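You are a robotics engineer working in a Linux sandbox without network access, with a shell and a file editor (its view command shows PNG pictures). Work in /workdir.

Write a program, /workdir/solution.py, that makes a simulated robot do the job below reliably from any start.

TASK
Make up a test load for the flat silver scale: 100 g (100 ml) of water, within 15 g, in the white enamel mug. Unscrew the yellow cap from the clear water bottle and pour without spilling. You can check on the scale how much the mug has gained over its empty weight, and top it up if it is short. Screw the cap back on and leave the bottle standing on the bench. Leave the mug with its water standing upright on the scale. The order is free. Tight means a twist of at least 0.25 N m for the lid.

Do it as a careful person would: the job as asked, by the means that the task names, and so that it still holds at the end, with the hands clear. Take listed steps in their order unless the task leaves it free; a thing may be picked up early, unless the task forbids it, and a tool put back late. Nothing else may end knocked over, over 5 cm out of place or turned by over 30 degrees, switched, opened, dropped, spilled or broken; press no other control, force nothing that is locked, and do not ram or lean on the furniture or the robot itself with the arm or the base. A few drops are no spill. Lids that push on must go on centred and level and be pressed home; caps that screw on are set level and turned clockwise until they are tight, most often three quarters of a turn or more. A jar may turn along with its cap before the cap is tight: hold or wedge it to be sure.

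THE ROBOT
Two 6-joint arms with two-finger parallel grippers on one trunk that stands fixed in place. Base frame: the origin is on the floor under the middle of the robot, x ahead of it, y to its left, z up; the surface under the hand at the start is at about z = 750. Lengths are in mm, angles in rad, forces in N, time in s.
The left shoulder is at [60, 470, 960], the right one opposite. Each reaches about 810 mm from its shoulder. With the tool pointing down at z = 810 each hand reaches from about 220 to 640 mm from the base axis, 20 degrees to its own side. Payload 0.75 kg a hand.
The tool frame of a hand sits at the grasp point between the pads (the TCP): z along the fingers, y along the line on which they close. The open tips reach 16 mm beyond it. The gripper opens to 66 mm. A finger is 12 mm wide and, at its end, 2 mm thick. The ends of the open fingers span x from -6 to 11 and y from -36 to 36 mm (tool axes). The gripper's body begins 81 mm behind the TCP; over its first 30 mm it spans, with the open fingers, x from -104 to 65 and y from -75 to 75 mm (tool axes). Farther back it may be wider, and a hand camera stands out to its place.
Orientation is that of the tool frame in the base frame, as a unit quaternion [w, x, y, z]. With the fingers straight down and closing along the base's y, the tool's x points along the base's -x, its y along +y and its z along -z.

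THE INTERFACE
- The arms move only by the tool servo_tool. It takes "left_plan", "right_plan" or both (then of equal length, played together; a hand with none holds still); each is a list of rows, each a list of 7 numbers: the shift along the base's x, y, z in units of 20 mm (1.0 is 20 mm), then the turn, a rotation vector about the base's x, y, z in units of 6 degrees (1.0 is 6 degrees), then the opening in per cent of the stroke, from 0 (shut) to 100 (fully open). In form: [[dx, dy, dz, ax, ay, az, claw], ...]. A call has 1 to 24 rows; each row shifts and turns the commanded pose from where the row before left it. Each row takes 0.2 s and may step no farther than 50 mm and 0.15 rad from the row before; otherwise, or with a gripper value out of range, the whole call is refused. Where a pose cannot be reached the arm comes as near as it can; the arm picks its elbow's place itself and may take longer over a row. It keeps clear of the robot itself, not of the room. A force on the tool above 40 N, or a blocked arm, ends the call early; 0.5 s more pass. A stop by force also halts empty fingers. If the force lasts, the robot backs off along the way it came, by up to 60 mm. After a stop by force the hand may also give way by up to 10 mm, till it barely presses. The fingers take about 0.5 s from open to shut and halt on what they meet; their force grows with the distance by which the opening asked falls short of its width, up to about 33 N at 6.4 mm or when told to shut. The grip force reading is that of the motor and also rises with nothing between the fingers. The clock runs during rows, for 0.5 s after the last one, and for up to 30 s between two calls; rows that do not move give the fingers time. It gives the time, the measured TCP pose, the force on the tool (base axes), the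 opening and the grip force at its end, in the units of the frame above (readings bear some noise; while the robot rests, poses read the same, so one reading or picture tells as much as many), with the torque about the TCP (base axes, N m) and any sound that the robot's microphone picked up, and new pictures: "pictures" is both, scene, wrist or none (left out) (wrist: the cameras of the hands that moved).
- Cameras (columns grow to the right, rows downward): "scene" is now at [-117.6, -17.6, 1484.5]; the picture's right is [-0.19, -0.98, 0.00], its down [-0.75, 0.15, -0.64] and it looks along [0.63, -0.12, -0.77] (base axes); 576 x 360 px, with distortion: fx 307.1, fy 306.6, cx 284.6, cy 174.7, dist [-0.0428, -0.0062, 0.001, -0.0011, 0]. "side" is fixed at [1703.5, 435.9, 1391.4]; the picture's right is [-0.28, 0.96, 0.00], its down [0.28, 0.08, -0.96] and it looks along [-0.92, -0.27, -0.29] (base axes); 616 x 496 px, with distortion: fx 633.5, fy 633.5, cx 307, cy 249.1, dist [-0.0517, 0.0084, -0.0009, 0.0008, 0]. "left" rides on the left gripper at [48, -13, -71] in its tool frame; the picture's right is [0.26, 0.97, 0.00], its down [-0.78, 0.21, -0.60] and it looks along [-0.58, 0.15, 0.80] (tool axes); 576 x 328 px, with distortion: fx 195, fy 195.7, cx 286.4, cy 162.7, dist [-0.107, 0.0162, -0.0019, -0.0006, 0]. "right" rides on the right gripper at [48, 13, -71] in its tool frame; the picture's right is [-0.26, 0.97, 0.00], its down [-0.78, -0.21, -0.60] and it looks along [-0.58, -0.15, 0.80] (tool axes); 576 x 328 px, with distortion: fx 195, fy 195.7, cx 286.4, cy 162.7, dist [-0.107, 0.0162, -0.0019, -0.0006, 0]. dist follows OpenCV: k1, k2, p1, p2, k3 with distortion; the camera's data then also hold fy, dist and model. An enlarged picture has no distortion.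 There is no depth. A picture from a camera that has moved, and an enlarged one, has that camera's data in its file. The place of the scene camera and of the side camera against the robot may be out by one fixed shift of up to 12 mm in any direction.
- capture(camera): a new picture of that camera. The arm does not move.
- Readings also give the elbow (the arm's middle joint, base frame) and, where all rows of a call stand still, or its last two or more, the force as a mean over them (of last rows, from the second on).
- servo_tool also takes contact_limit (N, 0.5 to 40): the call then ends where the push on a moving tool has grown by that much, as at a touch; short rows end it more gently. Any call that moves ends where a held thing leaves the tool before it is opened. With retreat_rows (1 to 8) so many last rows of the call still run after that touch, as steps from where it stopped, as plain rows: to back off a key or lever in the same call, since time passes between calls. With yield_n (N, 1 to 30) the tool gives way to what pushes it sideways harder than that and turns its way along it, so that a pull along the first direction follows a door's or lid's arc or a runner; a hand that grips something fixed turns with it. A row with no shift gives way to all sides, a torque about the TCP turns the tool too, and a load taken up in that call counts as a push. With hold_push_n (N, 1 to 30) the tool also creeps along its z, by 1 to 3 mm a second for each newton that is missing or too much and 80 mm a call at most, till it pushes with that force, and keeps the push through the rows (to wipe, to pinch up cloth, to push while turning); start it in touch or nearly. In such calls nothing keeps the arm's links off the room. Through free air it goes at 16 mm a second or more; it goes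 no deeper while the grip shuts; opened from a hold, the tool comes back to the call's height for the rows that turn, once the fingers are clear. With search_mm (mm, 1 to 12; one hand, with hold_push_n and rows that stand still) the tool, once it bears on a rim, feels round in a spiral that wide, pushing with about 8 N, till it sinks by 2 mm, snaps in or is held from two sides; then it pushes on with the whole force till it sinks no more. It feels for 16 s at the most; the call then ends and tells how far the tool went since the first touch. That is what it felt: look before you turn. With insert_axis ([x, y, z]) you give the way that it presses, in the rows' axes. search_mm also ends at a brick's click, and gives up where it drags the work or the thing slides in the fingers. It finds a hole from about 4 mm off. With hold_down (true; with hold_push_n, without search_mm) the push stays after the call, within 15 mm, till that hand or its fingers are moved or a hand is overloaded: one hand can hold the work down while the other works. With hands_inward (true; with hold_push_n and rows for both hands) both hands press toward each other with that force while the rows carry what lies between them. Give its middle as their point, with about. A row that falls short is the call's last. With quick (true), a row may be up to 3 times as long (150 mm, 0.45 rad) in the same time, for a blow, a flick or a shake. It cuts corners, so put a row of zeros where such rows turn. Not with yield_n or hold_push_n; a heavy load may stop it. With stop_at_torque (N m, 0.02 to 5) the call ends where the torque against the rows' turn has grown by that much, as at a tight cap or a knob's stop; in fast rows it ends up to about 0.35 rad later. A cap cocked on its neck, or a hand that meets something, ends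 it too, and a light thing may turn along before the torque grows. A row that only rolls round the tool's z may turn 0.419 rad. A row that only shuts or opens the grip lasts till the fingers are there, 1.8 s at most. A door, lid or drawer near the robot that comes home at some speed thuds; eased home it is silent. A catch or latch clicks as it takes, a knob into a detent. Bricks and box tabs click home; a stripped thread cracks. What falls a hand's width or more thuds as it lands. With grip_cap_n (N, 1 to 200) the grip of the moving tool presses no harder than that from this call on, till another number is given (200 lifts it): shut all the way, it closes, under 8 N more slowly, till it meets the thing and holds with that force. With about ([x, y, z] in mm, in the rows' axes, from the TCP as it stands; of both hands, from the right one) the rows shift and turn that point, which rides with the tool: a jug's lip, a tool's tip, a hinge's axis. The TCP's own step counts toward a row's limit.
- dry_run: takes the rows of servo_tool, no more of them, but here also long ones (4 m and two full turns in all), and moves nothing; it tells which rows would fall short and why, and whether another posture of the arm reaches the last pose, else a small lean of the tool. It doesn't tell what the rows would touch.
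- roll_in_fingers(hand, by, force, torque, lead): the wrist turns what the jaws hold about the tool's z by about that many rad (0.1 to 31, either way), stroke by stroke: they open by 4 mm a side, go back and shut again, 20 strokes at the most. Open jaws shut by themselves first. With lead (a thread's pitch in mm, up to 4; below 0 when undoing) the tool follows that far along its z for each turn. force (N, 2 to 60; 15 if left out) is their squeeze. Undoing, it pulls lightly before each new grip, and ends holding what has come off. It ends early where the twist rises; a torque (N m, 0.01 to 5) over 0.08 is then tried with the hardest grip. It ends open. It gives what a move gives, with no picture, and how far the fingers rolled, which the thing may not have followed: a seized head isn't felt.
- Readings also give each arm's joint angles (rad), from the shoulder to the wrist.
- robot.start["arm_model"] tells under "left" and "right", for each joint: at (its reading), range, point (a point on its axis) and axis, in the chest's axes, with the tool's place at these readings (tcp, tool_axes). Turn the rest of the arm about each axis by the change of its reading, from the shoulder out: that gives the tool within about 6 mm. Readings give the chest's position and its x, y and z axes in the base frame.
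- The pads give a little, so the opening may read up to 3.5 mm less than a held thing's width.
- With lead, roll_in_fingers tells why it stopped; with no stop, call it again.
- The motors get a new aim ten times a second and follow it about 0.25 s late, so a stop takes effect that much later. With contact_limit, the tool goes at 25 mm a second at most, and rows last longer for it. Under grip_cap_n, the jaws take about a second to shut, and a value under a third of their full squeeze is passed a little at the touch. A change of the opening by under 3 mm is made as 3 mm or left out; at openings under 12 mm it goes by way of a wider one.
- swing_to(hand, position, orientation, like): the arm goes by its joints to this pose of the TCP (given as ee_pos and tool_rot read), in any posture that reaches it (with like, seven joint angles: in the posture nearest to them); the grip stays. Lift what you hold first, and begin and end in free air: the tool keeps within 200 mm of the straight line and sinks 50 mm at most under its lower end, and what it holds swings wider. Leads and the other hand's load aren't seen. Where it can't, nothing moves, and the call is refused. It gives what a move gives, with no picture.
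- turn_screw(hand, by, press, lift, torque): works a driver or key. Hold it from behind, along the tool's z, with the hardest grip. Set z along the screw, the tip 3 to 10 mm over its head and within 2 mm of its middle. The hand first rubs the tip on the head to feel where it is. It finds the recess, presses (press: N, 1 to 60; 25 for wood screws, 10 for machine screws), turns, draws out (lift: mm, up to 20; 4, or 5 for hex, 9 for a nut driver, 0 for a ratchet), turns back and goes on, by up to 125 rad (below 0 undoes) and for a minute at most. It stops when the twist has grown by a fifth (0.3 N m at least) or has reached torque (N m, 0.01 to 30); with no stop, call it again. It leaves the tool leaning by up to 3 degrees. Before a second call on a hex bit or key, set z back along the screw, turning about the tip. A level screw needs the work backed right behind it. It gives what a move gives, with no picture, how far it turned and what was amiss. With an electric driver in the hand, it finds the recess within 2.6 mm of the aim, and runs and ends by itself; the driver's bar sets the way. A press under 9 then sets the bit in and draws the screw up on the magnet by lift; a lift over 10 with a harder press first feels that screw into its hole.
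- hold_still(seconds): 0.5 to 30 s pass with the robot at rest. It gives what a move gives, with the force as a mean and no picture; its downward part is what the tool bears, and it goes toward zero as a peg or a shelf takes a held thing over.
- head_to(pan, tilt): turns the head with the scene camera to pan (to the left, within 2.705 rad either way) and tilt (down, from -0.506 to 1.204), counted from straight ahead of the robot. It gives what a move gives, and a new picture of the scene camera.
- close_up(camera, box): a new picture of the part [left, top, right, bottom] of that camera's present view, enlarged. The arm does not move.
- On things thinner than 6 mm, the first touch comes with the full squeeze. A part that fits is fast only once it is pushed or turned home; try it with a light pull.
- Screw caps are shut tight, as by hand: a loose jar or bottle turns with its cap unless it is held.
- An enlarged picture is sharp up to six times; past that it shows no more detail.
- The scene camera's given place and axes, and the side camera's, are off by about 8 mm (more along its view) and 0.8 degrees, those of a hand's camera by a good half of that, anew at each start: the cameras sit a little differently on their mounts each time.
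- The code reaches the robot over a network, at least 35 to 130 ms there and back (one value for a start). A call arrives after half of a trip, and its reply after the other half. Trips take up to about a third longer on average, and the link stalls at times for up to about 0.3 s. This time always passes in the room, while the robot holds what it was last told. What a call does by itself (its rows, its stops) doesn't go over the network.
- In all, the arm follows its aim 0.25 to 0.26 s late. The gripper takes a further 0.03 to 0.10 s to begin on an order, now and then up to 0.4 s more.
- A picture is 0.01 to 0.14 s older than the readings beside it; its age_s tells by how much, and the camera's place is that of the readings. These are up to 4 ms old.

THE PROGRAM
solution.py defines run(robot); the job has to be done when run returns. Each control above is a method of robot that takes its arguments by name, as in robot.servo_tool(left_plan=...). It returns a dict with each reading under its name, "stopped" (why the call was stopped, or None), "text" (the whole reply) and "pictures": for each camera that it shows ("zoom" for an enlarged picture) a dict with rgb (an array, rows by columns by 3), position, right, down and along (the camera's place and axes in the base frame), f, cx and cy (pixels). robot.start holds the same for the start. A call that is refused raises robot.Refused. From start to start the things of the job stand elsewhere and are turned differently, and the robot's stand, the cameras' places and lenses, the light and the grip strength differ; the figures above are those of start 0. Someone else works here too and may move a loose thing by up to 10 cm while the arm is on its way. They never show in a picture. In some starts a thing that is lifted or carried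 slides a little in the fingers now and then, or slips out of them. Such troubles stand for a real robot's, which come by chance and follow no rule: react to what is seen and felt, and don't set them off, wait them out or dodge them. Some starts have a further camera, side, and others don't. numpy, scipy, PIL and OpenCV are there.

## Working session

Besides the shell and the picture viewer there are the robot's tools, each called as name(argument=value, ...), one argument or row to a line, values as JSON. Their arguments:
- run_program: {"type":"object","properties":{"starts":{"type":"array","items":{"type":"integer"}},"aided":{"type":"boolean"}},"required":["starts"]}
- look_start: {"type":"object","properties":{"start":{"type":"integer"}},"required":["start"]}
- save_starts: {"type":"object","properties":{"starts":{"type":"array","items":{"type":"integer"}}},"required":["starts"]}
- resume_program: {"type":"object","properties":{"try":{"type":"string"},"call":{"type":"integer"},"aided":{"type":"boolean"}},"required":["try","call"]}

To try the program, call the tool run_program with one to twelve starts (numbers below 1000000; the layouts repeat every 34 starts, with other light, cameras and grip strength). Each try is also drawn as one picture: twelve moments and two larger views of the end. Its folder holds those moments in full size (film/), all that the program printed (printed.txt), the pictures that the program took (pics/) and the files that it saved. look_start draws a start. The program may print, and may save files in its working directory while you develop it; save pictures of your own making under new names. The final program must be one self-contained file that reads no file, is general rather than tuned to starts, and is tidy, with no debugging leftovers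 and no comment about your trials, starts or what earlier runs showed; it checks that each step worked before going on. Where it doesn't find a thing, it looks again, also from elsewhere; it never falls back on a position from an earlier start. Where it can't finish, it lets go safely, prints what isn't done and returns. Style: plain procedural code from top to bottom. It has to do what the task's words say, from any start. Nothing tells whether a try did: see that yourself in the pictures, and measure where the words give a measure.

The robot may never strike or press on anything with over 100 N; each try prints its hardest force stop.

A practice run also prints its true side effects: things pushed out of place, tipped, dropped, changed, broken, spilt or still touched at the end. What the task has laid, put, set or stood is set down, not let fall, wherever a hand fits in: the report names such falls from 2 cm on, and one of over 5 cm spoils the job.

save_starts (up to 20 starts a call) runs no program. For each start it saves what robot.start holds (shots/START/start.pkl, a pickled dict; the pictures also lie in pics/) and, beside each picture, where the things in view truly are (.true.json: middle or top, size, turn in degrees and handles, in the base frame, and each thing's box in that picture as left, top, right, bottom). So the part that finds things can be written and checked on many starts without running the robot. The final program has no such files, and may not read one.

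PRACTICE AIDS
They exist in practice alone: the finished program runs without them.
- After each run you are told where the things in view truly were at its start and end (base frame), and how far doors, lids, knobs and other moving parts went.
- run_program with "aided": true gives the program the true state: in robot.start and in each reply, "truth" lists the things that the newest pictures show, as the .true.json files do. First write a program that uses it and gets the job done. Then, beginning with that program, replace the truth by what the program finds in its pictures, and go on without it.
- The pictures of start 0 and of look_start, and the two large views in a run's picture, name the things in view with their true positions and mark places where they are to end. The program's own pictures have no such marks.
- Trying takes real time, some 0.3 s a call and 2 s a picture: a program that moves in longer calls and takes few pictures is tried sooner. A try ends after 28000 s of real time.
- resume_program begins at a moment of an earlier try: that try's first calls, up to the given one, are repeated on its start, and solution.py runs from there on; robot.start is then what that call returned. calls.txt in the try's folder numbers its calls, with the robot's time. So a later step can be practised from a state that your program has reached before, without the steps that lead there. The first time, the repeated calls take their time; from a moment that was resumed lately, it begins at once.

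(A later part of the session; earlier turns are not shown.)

```bash
cd /workdir/dev; cat build.sh; wc -l p1_core.py p2_see.py p3_plan.py p4_task.py devrun.py; cat p1_core.py
```

```text
cd /workdir/dev; cat p1_core.py p2_see.py p3_plan.py p4_task.py "$@" > ../solution.py; python3 -c "import ast;ast.parse(open('../solution.py').read())"
  411 p1_core.py
  232 p2_see.py
  209 p3_plan.py
  445 p4_task.py
   98 devrun.py
 1395 total
"""Weigh out 100 g of water from a screw-cap bottle into a mug on a scale.

The arms first calibrate themselves on the grain of the bench. The mug is set on
the scale, the left hand holds the bottle and pours, and the right hand works the
cap and reads the scale with its camera. Lengths are in mm, angles in rad.
"""
import itertools

import cv2
import numpy as np
from scipy.optimize import least_squares
from scipy.spatial.transform import Rotation

BENCH = 750.0
UP = np.array([0.0, 0.0, 1.0])
DEG = np.pi / 180
HANDS = ("left", "right")
REAL_JOINTS = [0, 1, 3, 4, 5, 6]
PITCH = 3.0  # of the cap's thread
WRIST = 200.0  # from the TCP back to the middle of the wrist
FRICTION_LAG = np.array([0.0015, 0.016, 0.005, 0.002, 0.003, 0.0005])

ARMS = {}  # per hand: kinematics, friction state and grip order
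ERRORS = {}  # per camera: its mount's shift and turn, and before them a hand's six joint offsets
NOW = {}  # the newest readings
HELD = {}  # per hand that carries something: its name, the fingers' width and a pose in which it can be set down


class Stuck(Exception):
    """A step that cannot be done."""


# ---------------------------------------------------------------- kinematics

def turn(vector):
    return Rotation.from_rotvec(vector).as_matrix()


def turn_of(matrix):
    return Rotation.from_matrix(matrix).as_rotvec()


def norm(vector):
    return float(np.linalg.norm(vector))


def at(point, z):
    return np.array([point[0], point[1], z], float)


def heading(yaw):
    return np.array([np.cos(yaw), np.sin(yaw), 0.0])


def tool(yaw, tilt=0.0, roll=0.0):
    """Fingers down, then leant by tilt toward the heading yaw, then rolled."""
    return turn(UP * yaw) @ turn([0, -tilt, 0]) @ np.diag([-1.0, 1, -1]) @ turn(UP * roll)


def set_up_arms(start):
    NOW.clear()
    HELD.clear()
    NOW.update(start)
    ERRORS.update(left=np.zeros(12), right=np.zeros(12), scene=np.zeros(6))
    chest = np.array(start["chest position"])
    for hand in HANDS:
        model = start["arm_model"][hand]
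        axes = np.array(model["axis"])[REAL_JOINTS]
        ARMS[hand] = {
            "at": np.array(model["at"])[REAL_JOINTS],
            "range": np.array(model["range"])[REAL_JOINTS],
            "points": np.array(model["point"])[REAL_JOINTS] + chest,
            "axes": axes / np.linalg.norm(axes, axis=1)[:, None],
            "tcp": np.array(model["tcp"]) + chest,
            "tool": Rotation.from_matrix(np.array(model["tool_axes"]).T).as_matrix(),
            "first picture": start["pictures"][hand],
            "lag": np.zeros(6),
            "grip": 100.0,
        }


def forward(hand, q):
    """The TCP, the tool's axes, the Jacobian and the joints' places at angles q."""
    arm = ARMS[hand]
    R, t, axes, points = np.eye(3), np.zeros(3), [], []
    for axis, point, Q in zip(arm["axes"], arm["points"], turn(arm["axes"] * (q - arm["at"])[:, None])):
        axes.append(R @ axis)
        points.append(R @ point + t)
        t = t + R @ (point - Q @ point)
        R = R @ Q
    p, axes, points = R @ arm["tcp"] + t, np.array(axes), np.array(points)
    return p, R @ arm["tool"], np.vstack([np.cross(axes, p - points).T, axes.T]), points


def inverse(hand, p, R, q):
    """Joint readings near q that truly put the tool at (p, R), or None. A straight wrist keeps its roll."""
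    limits = ARMS[hand]["range"] + [0.03, -0.03]
    weight, keep, first = np.array([1, 1, 1, 200, 200, 200.0]), np.array([0, 0, 0, 60.0, 0, 0]), q
    for _ in range(40):
        here, axes, jacobian, _ = forward(hand, q + ERRORS[hand][:6])
        miss = np.r_[p - here, turn_of(R @ axes.T)] * weight
        jacobian = jacobian * weight[:, None]
        step = np.linalg.solve(jacobian.T @ jacobian + np.diag(keep + 9), jacobian.T @ miss + keep * (first - q))
        q, last = np.clip(q + step * min(1, 0.4 / (np.abs(step).max() + 1e-9)), *limits.T), q
        if norm(q - last) < 1e-4:
            break
    return q if norm(miss) < 8 else None


def posture(hand, p, R):
    """Joint readings for a pose, with the elbow up and the forearm rolled least, or None."""
    arm = ARMS[hand]
    way = p - WRIST * R[:, 2] - arm["points"][1]
    if norm(way) > 600:
        return None
    half_bend = np.arccos(norm(way) / 606)
    q = np.array([np.arctan2(way[1], way[0]) * arm["axes"][0, 2],
                  79 * DEG - np.arcsin(way[2] / norm(way)) - half_bend, 11 * DEG + 2 * half_bend, 0, 0, 0])
    _, axes, jacobian, _ = forward(hand, q)
    M = axes.T @ R
    roll = np.arctan(M[1, 2] / (M[0, 2] + 1e-9))
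    M = turn(-UP * roll) @ M
    q[3:] = np.array([roll, np.arctan2(M[0, 2], M[2, 2]), np.arctan2(M[1, 0], M[1, 1])])
    q[3:] *= np.sign((jacobian[3:, 3:] * axes[:, [2, 1, 2]]).sum(0))
    return inverse(hand, p, R, q - ERRORS[hand][:6])


def angles(hand):
    return np.array(NOW[hand + "_joint angles"])[REAL_JOINTS]


def pose(hand):
    """Where the tool truly is."""
    return forward(hand, angles(hand) + ERRORS[hand][:6])[:2]


def bearing(hand, point):
    """The yaw of the line from a shoulder to a point."""
    way = point - ARMS[hand]["points"][1]
    return float(np.arctan2(way[1], way[0]))


def width(hand):
    return NOW[hand + "_grip_width"]


# -------------------------------------------------------------------- motion

def act(control, **arguments):
    reply = control(**arguments)
    NOW.update(reply)
    return reply


def send(robot, hand, steps, **options):
    """Play steps (shift and turn, base axes) as rows. Returns why it was stopped, or None."""
    rows = []
    for step in steps:
        count = int(max(norm(step[:3]) / 48, norm(step[3:]) / 0.14)) + 1
        row = np.r_[step[:3] / 20, step[3:] / (6 * DEG)] / count
        rows += [row.tolist() + [ARMS[hand]["grip"]]] * count
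    for first in range(0, len(rows), 24):
        stopped = act(robot.servo_tool, **{hand + "_plan": rows[first:first + 24]}, **options)["stopped"]
        if hand in HELD and width(hand) < 0.4 * HELD[hand]["width"]:
            raise Stuck("the %s slipped out of the %s hand" % (HELD.pop(hand)["name"], hand))
        if stopped:
            return stopped
    return None


def follow(robot, hand, path, **options):
    """Lead the joints along a path of readings, each ahead of it by its friction lag."""
    arm = ARMS[hand]
    last, lag, steps = angles(hand), arm["lag"], []
    p, R = forward(hand, last + lag)[:2]
    gain = 6 * (np.abs(np.array(path) - last).max(0) > 0.0015)
    for q in path:
        lag = np.clip(lag + gain * (q - last), -FRICTION_LAG, FRICTION_LAG)
        next_p, next_R = forward(hand, q + lag)[:2]
        steps.append(np.r_[next_p - p, turn_of(next_R @ R.T)])
        p, R, last = next_p, next_R, q
    stopped = send(robot, hand, steps, **options)
    arm["lag"] = np.clip(lag + last - angles(hand), -FRICTION_LAG, FRICTION_LAG) * (not stopped)
    return stopped


def eased(count):
    """Fractions of a move, one for each row, that start and end gently."""
    even = np.arange(1, count + 1) / count
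    return even - 0.6 * np.sin(2 * np.pi * even) / (2 * np.pi)


def trace(hand, poses):
    """The joint readings from here along a list of poses."""
    path, q = [], angles(hand)
    for p, R in poses:
        q = inverse(hand, p, R, q)
        if q is None:
            raise Stuck("the %s hand cannot reach %s" % (hand, np.round(p)))
        path.append(q)
    return path


def line(hand, start, end, fractions):
    """Poses on the straight line between two; the tool also turns along with the arm."""
    first, last = [turn(-UP * bearing(hand, p)) @ R for p, R in (start, end)]
    spin = turn_of(last @ first.T)
    points = [start[0] + (end[0] - start[0]) * s for s in fractions]
    return [(p, turn(UP * bearing(hand, p)) @ turn(spin * s) @ first) for p, s in zip(points, fractions)]


def move(robot, hand, p, R, speed=120.0):
    """Go straight to a pose; a degree of turn counts as 4 mm. Returns why it was stopped, or None."""
    here, axes = pose(hand)
    count = int(max(norm(p - here), 4 * norm(turn_of(R @ axes.T)) / DEG) / (0.2 * speed)) + 1
    return follow(robot, hand, trace(hand, line(hand, (here, axes), (p, R), eased(count))))


def swing(robot, hand, q, speed=180.0):
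    """Go to joint readings q, each joint turning evenly; slower after a stop."""
    for _ in range(3):
        last = angles(hand)
        count = int(max(np.abs(q - last) * [600, 600, 500, 200, 200, 120]) / (0.2 * speed)) + 1
        stopped = follow(robot, hand, [last + (q - last) * s for s in eased(count)])
        if not stopped and np.abs(q - angles(hand)).max() < 20 * DEG:
            return
        speed /= 2
    raise Stuck("the %s arm did not get round: %s" % (hand, stopped))


def reach(robot, hand, p, R, speed=120.0, within=3.0):
    """Move to a pose and correct what friction and load leave over; slower after a stop."""
    stops = 0
    for _ in range(14):
        stopped = move(robot, hand, p, R, speed / 2 ** stops)
        stops += bool(stopped)
        if stops > 2:
            raise Stuck("the %s arm was stopped: %s" % (hand, stopped))
        here, axes = pose(hand)
        miss = max(norm(p - here), 100 * norm(turn_of(R @ axes.T)))
        if miss < within:
            return
    if miss > within + 5:
        raise Stuck("the %s hand did not get to its aim" % hand)


def twist(robot, by, rate=40 * DEG, **options):
    """Roll the right hand alone, clockwise from above, and sink it by the thread's pitch."""
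    axis = forward("right", angles("right"))[1][:, 2]
    count = int(abs(by) / (0.2 * rate)) + 1
    step = np.r_[-UP * PITCH / (2 * np.pi), axis] * by / count
    return send(robot, "right", [step] * count, **options)


def grip(robot, hand, opening, **options):
    """Order an opening in mm; returns the one that the fingers came to."""
    ARMS[hand]["grip"] = float(np.clip(opening / 0.66, 0, 100))
    send(robot, hand, [np.zeros(6)] * 2, **options)
    return width(hand)


# ------------------------------------------------------------------- cameras

def view_of(picture, camera, q):
    """A picture with its camera, put right by the calibration; q are a hand's joint readings."""
    view = {"rgb": picture["rgb"], "picture": picture, "camera": camera, "q": q,
            "place": np.array(picture["position"], float),
            "axes": np.array([picture["right"], picture["down"], picture["along"]], float).T,
            "focal": np.array([picture["f"], picture.get("fy", picture["f"])]),
            "centre": np.array([picture["cx"], picture["cy"]]),
            "dist": np.array(picture.get("dist", np.zeros(5)))}
    error = ERRORS[camera]
    p, R = true_p, true_R = np.zeros(3), np.eye(3)
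    if camera in HANDS:
        p, R = forward(camera, q)[:2]
        true_p, true_R = forward(camera, q + error[:6])[:2]
    view["place"] = true_p + true_R @ (R.T @ (view["place"] - p) + error[-6:-3])
    view["axes"] = true_R @ turn(error[-3:]) @ R.T @ view["axes"]
    return view


def look(robot, camera):
    picture = robot.capture(camera=camera)["pictures"][camera]
    return view_of(picture, camera, angles(camera) if camera in HANDS else None)


def project(view, points):
    """Pixels of points; NaN for those that the lens cannot show."""
    d = (np.asarray(points, float) - view["place"]) @ view["axes"]
    depth = np.where(d[..., 2] > 1, d[..., 2], np.nan)
    x, y = d[..., 0] / depth, d[..., 1] / depth
    r = x * x + y * y
    k = view["dist"]
    gain = np.where(r < (6.0 if view["camera"] in HANDS else 2.0), 1 + k[0] * r + k[1] * r * r, np.nan)
    bent = np.stack([x * gain + 2 * k[2] * x * y + k[3] * (r + 2 * x * x),
                     y * gain + 2 * k[3] * x * y + k[2] * (r + 2 * y * y)], -1)
    return bent * view["focal"] + view["centre"]


def colours(view, points):
    """The picture's colours at a table of points; black where they are out of view."""
    pixels = np.nan_to_num(project(view, points), nan=-9).astype(np.float32)
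    return cv2.remap(view["rgb"], pixels, None, cv2.INTER_LINEAR).astype(np.float32)


def lens_at(hand, q):
    """What a hand's camera would see at joint readings q, as a view without a new picture."""
    first = ARMS[hand]["first picture"]
    p, R = forward(hand, q)[:2]
    carry = R @ ARMS[hand]["tool"].T
    moved = {name: carry @ first[name] for name in ("right", "down", "along")}
    return view_of(dict(first, position=p + carry @ (first["position"] - ARMS[hand]["tcp"]), **moved), hand, q)


def look_close(robot, hand, point, radius):
    """An enlarged view of a ball round a point; the whole view if that lies outside it."""
    lens = lens_at(hand, angles(hand))
    pixels = project(lens, point + radius * np.vstack([lens["axes"].T, -lens["axes"].T]))
    size = np.array(lens["rgb"].shape[1::-1])
    if np.isnan(pixels).any() or (pixels.mean(0) < 0).any() or (pixels.mean(0) > size).any():
        return look(robot, hand)
    box = np.r_[np.maximum(pixels.min(0), 0), np.minimum(pixels.max(0) + 1, size)].astype(int)
    return view_of(robot.close_up(camera=hand, box=box.tolist())["pictures"]["zoom"], hand, angles(hand))


def grid(low, high, step, z):
    x, y = np.meshgrid(np.arange(low[0], high[0], step), np.arange(low[1], high[1], step), indexing="ij")
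    return np.stack([x, y, np.full_like(x, z)], -1)


# --------------------------------------------------------------- calibration

def grain(view, points):
    """The wood grain that a view shows at a grid of bench points, and where it shows any."""
    rgb = colours(view, points)
    grey = rgb.mean(2)
    wood = (grey > 55) & (rgb[..., 0] > rgb[..., 2] * 1.12) & (rgb[..., 2] > rgb[..., 0] * 0.3)
    wood = cv2.morphologyEx(wood.astype(np.uint8), cv2.MORPH_CLOSE, np.ones((9, 9)))
    sight = view["place"] - points
    wood = cv2.erode(wood, np.ones((5, 5))) * (sight[..., 2] > 0.42 * np.linalg.norm(sight, axis=2))
    wood = wood.astype(np.float32)
    fine, broad = [cv2.GaussianBlur(np.log(grey + 5) * wood, (0, 0), s) / (cv2.GaussianBlur(wood, (0, 0), s) + 1e-4)
                   for s in (1.2, 6)]
    return (fine - broad) * wood, wood


def match_grain(first, second, points, span, half=16):
    """Pairs of bench points at which two views show the same grain, up to span cells apart."""
    (a, wood_a), (b, wood_b) = first, second
    b = np.pad(b, span)
    step = points[1, 0, 0] - points[0, 0, 0]
    pairs = []
    for i in range(half, a.shape[0] - half, int(48 / step)):
        for j in range(half, a.shape[1] - half, int(48 / step)):
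            patch = np.s_[i - half:i + half, j - half:j + half]
            if not wood_a[i, j] or wood_a[patch].mean() < 0.9 or wood_b[patch].mean() < 0.7:
                continue
            fit = cv2.matchTemplate(b[i - half:i + half + 2 * span, j - half:j + half + 2 * span], a[patch],
                                    cv2.TM_CCOEFF_NORMED)
            u, v = np.unravel_index(fit.argmax(), fit.shape)
            if fit[u, v] > 0.5 and min(u, v) > 0 and max(u, v) < 2 * span:
                peak = [(c[0] - c[2]) / (2 * (c[0] + c[2] - 2 * c[1]) - 1e-9)
                        for c in (fit[u - 1:u + 2, v], fit[u, v - 1:v + 2])]
                pairs.append([points[i, j], points[i, j] + step * np.r_[np.add(peak, [u - span, v - span]), 0]])
    pairs = np.array(pairs)
    if len(pairs) < 8:
        return pairs[:0]
    agree = cv2.findHomography(pairs[:, 0, :2].copy(), pairs[:, 1, :2].copy(), cv2.RANSAC, 1.5 * step)[1][:, 0] > 0
    return pairs[agree] if agree.sum() >= 8 else pairs[:0]


def renewed(views):
    return [view_of(view["picture"], view["camera"], view["q"]) for view in views]


def calibration_misfit(errors, views, owners, rays):
    """How far apart matched rays meet the bench, and how unlikely the errors are."""
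    ERRORS.update(zip(("left", "right", "scene"), np.split(errors.copy(), [12, 24])))
    views = renewed(views)
    places = np.array([view["place"] for view in views])[owners]
    ways = np.einsum("nkij,nkj->nki", np.array([view["axes"] for view in views])[owners], rays)
    lengths = (BENCH - places[..., 2]) / ways[..., 2]
    spots = places + ways * lengths[..., None]
    apart = (spots[:, 0, :2] - spots[:, 1, :2]) * (350 / lengths.mean(1))[:, None] ** 2
    usual = [0.025, 0.007, 0.007, 0.045, 0.04, 0.04, 4, 4, 4, 0.006, 0.006, 0.006] * 2 + [8] * 3 + [0.01] * 3
    return np.r_[apart.ravel(), 2 * errors / usual]


def calibrate(views):
    """Fit joint offsets and camera mounts so that all views agree on the bench's grain."""
    errors = np.r_[ERRORS["left"], ERRORS["right"], ERRORS["scene"]]
    for step, span in ((3.0, 28), (2.0, 10), (1.5, 4)):
        views = renewed(views)
        points = grid((180, -600), (900, 600), step, BENCH)
        grains = [grain(view, points) for view in views]
        owners, rays = [], []
        for i in range(len(views)):
            for j in range(i):
                for pair in match_grain(grains[i], grains[j], points, span):
                    owners.append((i, j))
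                    rays.append([(spot - views[k]["place"]) @ views[k]["axes"] for spot, k in zip(pair, (i, j))])
        if len(owners) < 50:
            return False
        owners, rays = np.array(owners), np.array(rays)
        rays /= np.linalg.norm(rays, axis=2)[..., None]
        errors = least_squares(calibration_misfit, errors, args=(views, owners, rays), x_scale="jac",
                               loss="soft_l1", f_scale=step, max_nfev=15).x
        misfit = calibration_misfit(errors, views, owners, rays)
    well_seen = [view["camera"] for k, view in enumerate(views) if (owners == k).sum() > 30]
    NOW["cal"] = (np.median(np.abs(misfit)), np.bincount(owners.ravel()))
    return np.median(np.abs(misfit)) < 1.0 and min(well_seen.count(hand) for hand in HANDS) >= 5
```

```bash
cd /workdir/dev; cat p4_task.py
```

```text
# ------------------------------------------------- getting about and looking

STATIONS = [(330, 300, 1030, -10, -10, 0), (420, 250, 1020, -45, -23, 0), (470, 130, 1030, -40, 5, -60),
            (335, 50, 1020, -57, -5, -110), (390, 75, 1020, -50, 0, 70), (450, 110, 1030, -75, 25, 0),
            (250, 300, 1140, -45, -15, 0)]  # x, y, z, yaw, tilt and roll of the left hand; the right one mirrors them


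def travel(robot, hand, p, R):
    """Swing through free air to a pose, rising over what is in the way."""
    start, goal = angles(hand), posture(hand, p, R)
    if goal is None:
        raise Stuck("the %s hand cannot reach %s" % (hand, np.round(p)))
    ends = [(forward(hand, q)[0], room(hand, q)) for q in (start, goal)]
    rise, routes = np.array([0, -DEG, 0, 0, 0, 0]), []
    for first, last in sorted(itertools.product((0, 10, 20, 35), repeat=2), key=sum):
        stops = [start, start + first * rise, goal + last * rise, goal]
        spare = min(room(hand, q) - min(35, *[gap_ + 0.3 * norm(forward(hand, q)[0] - end) for end, gap_ in ends])
                    for a, b in zip(stops, stops[1:]) for q in np.linspace(a, b, int(norm(b - a) / 0.06) + 1))
        routes.append((spare, stops))
        if spare > -5:
            break
    stops = max(routes, key=lambda route: route[0])[1]
    for a, b in zip(stops, stops[1:]):
        if norm(b - a) > 0:
            swing(robot, hand, b, speed=220)


def park(robot, hand):
    """Hold a hand high on its own side, fingers down."""
    spot = np.array([320, 400 if hand == "left" else -400, 1060.0])
    travel(robot, hand, spot, tool(bearing(hand, spot)))


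def survey(robot):
    """Pictures of the bench from both hands and the head, each time from somewhat elsewhere."""
    NOW["surveys"] = NOW.get("surveys", -1) + 1
    views, shift = [], NOW["surveys"] % 3 * np.array([-20, 20, 15])
    for hand, side in zip(HANDS, (1, -1)):
        for x, y, z, yaw, tilt, roll in STATIONS:
            station = (shift + [x, y, z]) * [1.0, side, 1], tool(yaw * side * DEG, tilt * DEG, roll * side * DEG)
            if posture(hand, *station) is not None:
                travel(robot, hand, *station)
                views.append(look(robot, hand))
        park(robot, hand)
    return views + [look(robot, "scene")]


def calibrate_arms(robot):
    """Returns the views that it used."""
    park(robot, "right")
    park(robot, "left")
    views = []
    for _ in range(3):
        views = views[-15:] + survey(robot)
        if calibrate(views):
            return renewed(views[-15:])
    raise Stuck("the cameras could not be calibrated on the bench")


def find_things(robot, views=None):
    """Find the bottle, the mug and the scale, in a new survey if need be."""
    for _ in range(3):
        THINGS.clear()
        views = views or survey(robot)
        cap, cap_strength = find_cap(views)
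        scale, yaw, scale_strength = find_scale(views)
        mug, mug_strength = max((find_mug(views, z + MUG_HEIGHT) for z in (BENCH, PAN_Z)), key=lambda found: found[1])
        if cap_strength > 1.9 and scale_strength > 2 and mug_strength > 0.9:
            THINGS.update({"cap": cap, "mug": mug, "handle": find_handle(views, mug), "scale": scale,
                           "scale yaw": yaw, "views": views, "places seen": [cap, mug]})
            return
        views = None
    raise Stuck("the bottle, the mug and the scale were not all found")


def spot_mug(robot, hand):
    """Measure the mug with a hand's camera; returns how far it is from where it was thought to be."""
    view, old = look(robot, hand), THINGS["mug"]
    mug, share = fit_rim(view, find_mug([view], old[2], (old[:2] - 30, old[:2] + 30))[0])
    if share < 0.3 or norm(mug - old) > 25:
        raise Stuck("the mug is not where it was")
    THINGS["mug"] = mug
    return mug - old


def spot_cap(robot, hand):
    """Measure the cap on the standing bottle with a hand's camera."""
    old = THINGS["cap"]
    cap, share = fit_yellow(look_close(robot, hand, old, 45), old, CAP_SHAPE, LEVEL)
    if share < 0.3 or norm(cap - old) > 20:
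        raise Stuck("the bottle is not where it was")
    if hand == "left":  # from below, its camera tells the direction better than the distance
        ahead = pose(hand)[1][:, 2]
        cap = at(cap + ahead * ((old - cap) @ ahead), CAP_Z)
    THINGS["cap"] = cap


# ------------------------------------------------------- arranging the things

def take_hold(robot, hand, name, least, most):
    """Shut the fingers on a thing that is so many mm wide."""
    if not least < grip(robot, hand, 0) < most:
        raise Stuck("the %s hand did not get hold of the %s" % (hand, name))
    HELD[hand] = {"name": name, "width": width(hand), "rest": pose(hand)}


def set_down(robot, hand, p, R):
    """Lower what a hand holds till it stands, with the tool at about this pose."""
    reach(robot, hand, p + 22 * UP, R, speed=70, within=6)
    stalls = 0
    for _ in range(16):
        before = pose(hand)[0][2]
        move(robot, hand, at(p, before - 5), R, speed=25)
        after = pose(hand)[0][2]
        stalls = stalls + 1 if before - after < 2 else 0
        if stalls >= (2 if after < p[2] + 8 else 4):
            return
    raise Stuck("the %s hand found nothing to set its load on" % hand)


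def release(robot, hand, opening):
    HELD.pop(hand, None)
    grip(robot, hand, opening)


def withdraw(robot, hand, by):
    """Draw a hand back along its fingers."""
    here = pose(hand)
    reach(robot, hand, *backed(here, by), speed=70, within=8)


def carry(robot, hand, leave, lift):
    """Lift what a hand holds, take it over and set it down."""
    start = pose(hand)
    height = max(start[0][2], leave[0][2]) + lift
    for p, R in (start, leave):
        reach(robot, hand, at(p, height), R, speed=80, within=6)
    set_down(robot, hand, *leave)


def move_mug(robot, hand, take, leave):
    """Carry the mug by its rim from one pose of the hand to another."""
    grip(robot, hand, 44)
    travel(robot, hand, *backed(take, 85))
    for back in (80, 40):
        reach(robot, hand, *backed(take, back), speed=70, within=4)
        take = take[0] + spot_mug(robot, hand), take[1]
    reach(robot, hand, *take, speed=50, within=2)
    take_hold(robot, hand, "mug", 1, 10)
    carry(robot, hand, leave, 22)
    release(robot, hand, 36)
    spin = leave[1] @ take[1].T
    THINGS["mug"] = leave[0] + spin @ (THINGS["mug"] - take[0])
    THINGS["handle"] += turn_of(spin)[2]
    reach(robot, hand, *backed(leave, 70), speed=70, within=6)
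    spot_mug(robot, hand)
    park(robot, hand)


def take_cap(robot, tilt, roll):
    """Bring the right hand to the cap on the bottle and grip it."""
    grip(robot, "right", 56)
    travel(robot, "right", *backed(cap_grip(THINGS["cap"], tilt, roll), 60))
    for back in (55, 30):
        reach(robot, "right", *backed(cap_grip(THINGS["cap"], tilt, roll), back), speed=70)
        spot_cap(robot, "right")
    reach(robot, "right", *cap_grip(THINGS["cap"], tilt, roll), speed=50, within=1.5)
    take_hold(robot, "right", "cap", 26, 35)


def move_bottle(robot, goal):
    """Carry the shut bottle by its cap."""
    margin, tilt = plan_bottle(goal)
    if margin < 0:
        raise Stuck("the right hand cannot carry the bottle")
    take_cap(robot, tilt, 0)
    carry(robot, "right", cap_grip(goal, tilt), 22)
    release(robot, "right", 56)
    THINGS["cap"] = goal
    reach(robot, "right", *backed(cap_grip(goal, tilt), 55), speed=70, within=6)
    spot_cap(robot, "right")
    park(robot, "right")


def arrange(robot):
    """Get the mug on to the scale and the bottle to where both hands can work on it."""
    for _ in range(5):
        if norm(THINGS["mug"] - pan()) < 22:
            stand = plan_stand()
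            if norm(stand - THINGS["cap"]) > 1:
                move_bottle(robot, stand)
            return
        plan = plan_mug(HANDS, pan())
        if plan[0] < 15:
            plan = max(plan, plan_relay(), key=lambda option: option[0])
        aside = np.array([335, -400, CAP_Z])
        if plan[0] < 10 and norm(THINGS["cap"] - aside) > 100:
            spots = free_spots(aside[:2] - 45, aside[:2] + 90, 50, ("bottle",))
            if len(spots):
                move_bottle(robot, at(min(spots, key=lambda spot: norm(spot - aside)), CAP_Z))
                continue
        if plan[0] < 0:
            break
        move_mug(robot, *plan[1:])
    raise Stuck("there is no way to bring the mug to the scale")


# -------------------------------------------------------------------- the cap

def hold_bottle(robot):
    """Grip the standing bottle round its waist with the left hand."""
    offset = side_slack(THINGS["cap"])[1]
    grip(robot, "left", 66)
    travel(robot, "left", *raised(backed(side_grip(THINGS["cap"], offset), 70), 110))
    for back in (70, 55):
        reach(robot, "left", *backed(side_grip(THINGS["cap"], offset), back), speed=70, within=2.5)
        spot_cap(robot, "left")
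    reach(robot, "left", *backed(side_grip(THINGS["cap"], offset), 48), speed=40, within=1.5)
    reach(robot, "left", *side_grip(THINGS["cap"], offset), speed=35, within=2)
    take_hold(robot, "left", "bottle", 50, 64)


def unscrew(robot):
    """Leaves the cap in the right hand, above the neck."""
    for _ in range(3):
        take_cap(robot, 0, 158 * DEG)
        twist(robot, -316 * DEG)
        p, R = pose("right")
        before = p[2] - pose("left")[0][2]
        move(robot, "right", p + 25 * UP, R, speed=30)
        if pose("right")[0][2] - pose("left")[0][2] > before + 14:
            reach(robot, "right", p + 55 * UP, R, speed=70, within=8)
            return
        move(robot, "right", *backed(pose("right"), -15), speed=30)
        release(robot, "right", 56)
        withdraw(robot, "right", 50)
    raise Stuck("the cap did not come off")


def spot_ring(robot, R):
    """Measure the open neck with the right hand's camera, past the cap in its fingers."""
    for _ in range(3):
        old = at(THINGS["cap"], RING_Z)
        reach(robot, "right", old + 52 * UP - 34 * R[:, 0], R, speed=70)
        ring, share = fit_ring(look_close(robot, "right", old, 45), old)
        if share > 0.3:
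            THINGS["cap"] = at(ring, CAP_Z)
            if norm(ring - old) < 8:
                return
    raise Stuck("the bottle's neck was not found")


def seat_cap(robot, R):
    """Set the cap on the neck; says whether it sank over it."""
    spot_ring(robot, R)
    p, axes = pose("right")
    guess = p + 5 * axes[:, 2]
    cap, share = fit_yellow(look_close(robot, "right", guess, 26), guess, LOOSE_CAP, np.eye(3))
    if share < 0.4:
        raise Stuck("the cap does not sit right in the fingers")
    goal = THINGS["cap"] + 2.4 * UP - R @ axes.T @ (cap - p)
    reach(robot, "right", goal + 30 * UP, R, speed=50)
    reach(robot, "right", goal + 16 * UP, R, speed=40, within=0.8)
    for height in (8, 3, 0):
        move(robot, "right", goal + height * UP, R, speed=20)
    send(robot, "right", [np.r_[-2 * UP, 0, 0, 0]] * 2)
    return pose("right")[0][2] < goal[2] + 5.5


def tighten(robot):
    """Turn the cap clockwise till it is tight or the wrist is at its end; returns the turn and whether it is tight."""
    first = angles("right")[5]
    twist(robot, 250 * DEG, stop_at_torque=0.35)
    while True:
        tight = abs(NOW["right_ft_torque"][2]) > 0.55
        if tight or angles("right")[5] > 162 * DEG:
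            return angles("right")[5] - first, tight
        twist(robot, 6 * DEG)


def screw_on(robot):
    """Put the cap in the right hand on the bottle, which stands in the open left hand, and tighten it."""
    R = tool(bearing("right", THINGS["cap"]), 0, -156 * DEG)
    travel(robot, "right", THINGS["cap"] + 50 * UP - 34 * R[:, 0], R)
    spot_ring(robot, R)
    reach(robot, "left", *backed((at(THINGS["cap"], GRIP_Z), pose("left")[1]), GRIP_AHEAD), speed=30, within=2)
    take_hold(robot, "left", "bottle", 50, 64)
    for _ in range(5):
        if seat_cap(robot, R):
            turned, tight = tighten(robot)
            if turned > 200 * DEG:
                break
            twist(robot, -turned)
        reach(robot, "right", pose("right")[0] + 35 * UP, R, speed=40, within=8)
    else:
        raise Stuck("the cap did not go on the neck")
    for _ in range(3):
        release(robot, "right", 56)
        reach(robot, "right", *backed(pose("right"), 50), speed=70, within=8)
        spot_cap(robot, "right")
        if tight:
            return
        take_cap(robot, 0, -156 * DEG)
        tight = tighten(robot)[1]
    raise Stuck("the cap did not get tight")


# ------------------------------------------------------------------ the water

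def read_scale(robot):
    return read_display(look_close(robot, "right", display(), 45), THINGS["scale"], THINGS["scale yaw"])


def weigh(robot):
    """The scale's reading once it is steady."""
    last = None
    for attempt in range(12):
        grams = read_scale(robot)
        if grams is None:
            reach(robot, "right", *watching(display(), nearer=(25, -25, 0)[attempt % 3]), within=10)
        elif last is not None and abs(grams - last) <= 1:
            return grams
        else:
            act(robot.hold_still, seconds=1.2)
        last = grams
    raise Stuck("the scale cannot be read")


def tip_over(robot, yaw, start, end):
    """Tip the bottle smoothly from one angle to another."""
    tips = start + (end - start) * eased(int(abs(end - start) / 3) + 1)
    follow(robot, "left", trace("left", [pouring(yaw, tip) for tip in tips]))


def run_water(robot, yaw, tip, grams, target):
    """Tip the bottle on, step by step, till the scale is about to show the target; returns the last angle."""
    first, rate, then = grams, 0.0, NOW["clock"]
    while grams + 3 + 0.8 * rate < target and tip < 100:
        wanted = np.clip((target - grams) / 6, 2.5, 9)  # g/s
        if grams < first + 2 and target - grams > 70:
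            tip += 3 if tip < 54 else 1.5
        else:
            tip += max(wanted / 20 + 0.04 * (wanted - rate), -0.5)
        move(robot, "left", *pouring(yaw, tip), speed=60)
        new = read_scale(robot)
        if new is None or not -4 < new - grams < 40:
            break
        grams, rate, then = new, (new - grams) / (NOW["clock"] - then), NOW["clock"]
    move(robot, "left", *pouring(yaw, tip - 10), speed=200)
    return tip


def fill_mug(robot, yaw):
    """Pour from the bottle, upright beside the mug, till the mug has gained 100 g."""
    mug = THINGS["mug"]
    travel(robot, "right", *watching(mug, higher=110))
    seen, strength = find_mug([look(robot, "right"), look(robot, "scene")], mug[2], (mug[:2] - 50, mug[:2] + 50))
    if strength > 0.5 and norm(seen - mug) > 18:
        raise Stuck("the mug is not where it was")
    reach(robot, "right", *watching(display()), within=10)
    grams = weigh(robot)
    if grams < 30:
        raise Stuck("the mug does not rest on the scale")
    empty, tip = NOW.setdefault("empty", grams), 0
    try:
        for _ in range(8):
            if grams > empty + 92:
                return
            if tip >= 90:
                break
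            start = max(tip + 7, 30)
            tip_over(robot, yaw, tip, start)
            tip = run_water(robot, yaw, start, grams, empty + 100) - 10
            grams = weigh(robot)
        raise Stuck("no more water came")
    finally:
        if "left" in HELD:
            tip_over(robot, yaw, tip, 0)


def pour(robot):
    """Take the open bottle to the mug, fill that, and stand the bottle back in the open hand."""
    rest, yaw = HELD["left"]["rest"], plan_pour()
    park(robot, "right")
    try:
        reach(robot, "left", *raised(rest, 135), speed=70, within=10)
        reach(robot, "left", *pouring(yaw, 0), speed=100, within=10)
        fill_mug(robot, yaw)
    finally:
        park(robot, "right")
        if "left" in HELD:
            reach(robot, "left", *raised(rest, 135), speed=100, within=10)
            set_down(robot, "left", *rest)
            release(robot, "left", 66)


# -------------------------------------------------------------------- the job

def clear_hands(robot):
    """Set down what the hands hold, open them and take them away."""
    for hand in ("right", "left"):
        if hand in HELD and norm(pose(hand)[0] - HELD[hand]["rest"][0]) > 12:
            p, R = HELD[hand]["rest"]
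            reach(robot, hand, at(p, max(pose(hand)[0][2], p[2] + 22)), R, speed=70, within=10)
            set_down(robot, hand, p, R)
        release(robot, hand, 66 if width(hand) > 45 else 46)
        if room(hand, angles(hand)) < 30:
            withdraw(robot, hand, 70)
            reach(robot, hand, *raised(pose(hand), max(0, 960 - pose(hand)[0][2])), within=15)
        park(robot, hand)


def check(robot):
    """Says whether the mug holds enough; the bottle must stand shut and the mug on the scale."""
    travel(robot, "right", *backed(cap_grip(THINGS["cap"]), 60))
    spot_cap(robot, "right")
    travel(robot, "right", *raised(watching(display()), 60))
    gained = weigh(robot) - NOW["empty"]
    park(robot, "right")
    print("The mug on the scale holds %d g of water, and the bottle is shut." % gained)
    return gained


def run(robot):
    set_up_arms(robot.start)
    THINGS.clear()
    find_things(robot, calibrate_arms(robot))
    for _ in range(3):
        try:
            arrange(robot)
            hold_bottle(robot)
            unscrew(robot)
            try:
                pour(robot)
            finally:
                screw_on(robot)
            clear_hands(robot)
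            check(robot)
            return
        except Stuck as trouble:
            print("Trouble:", trouble)
            clear_hands(robot)
            find_things(robot)
```

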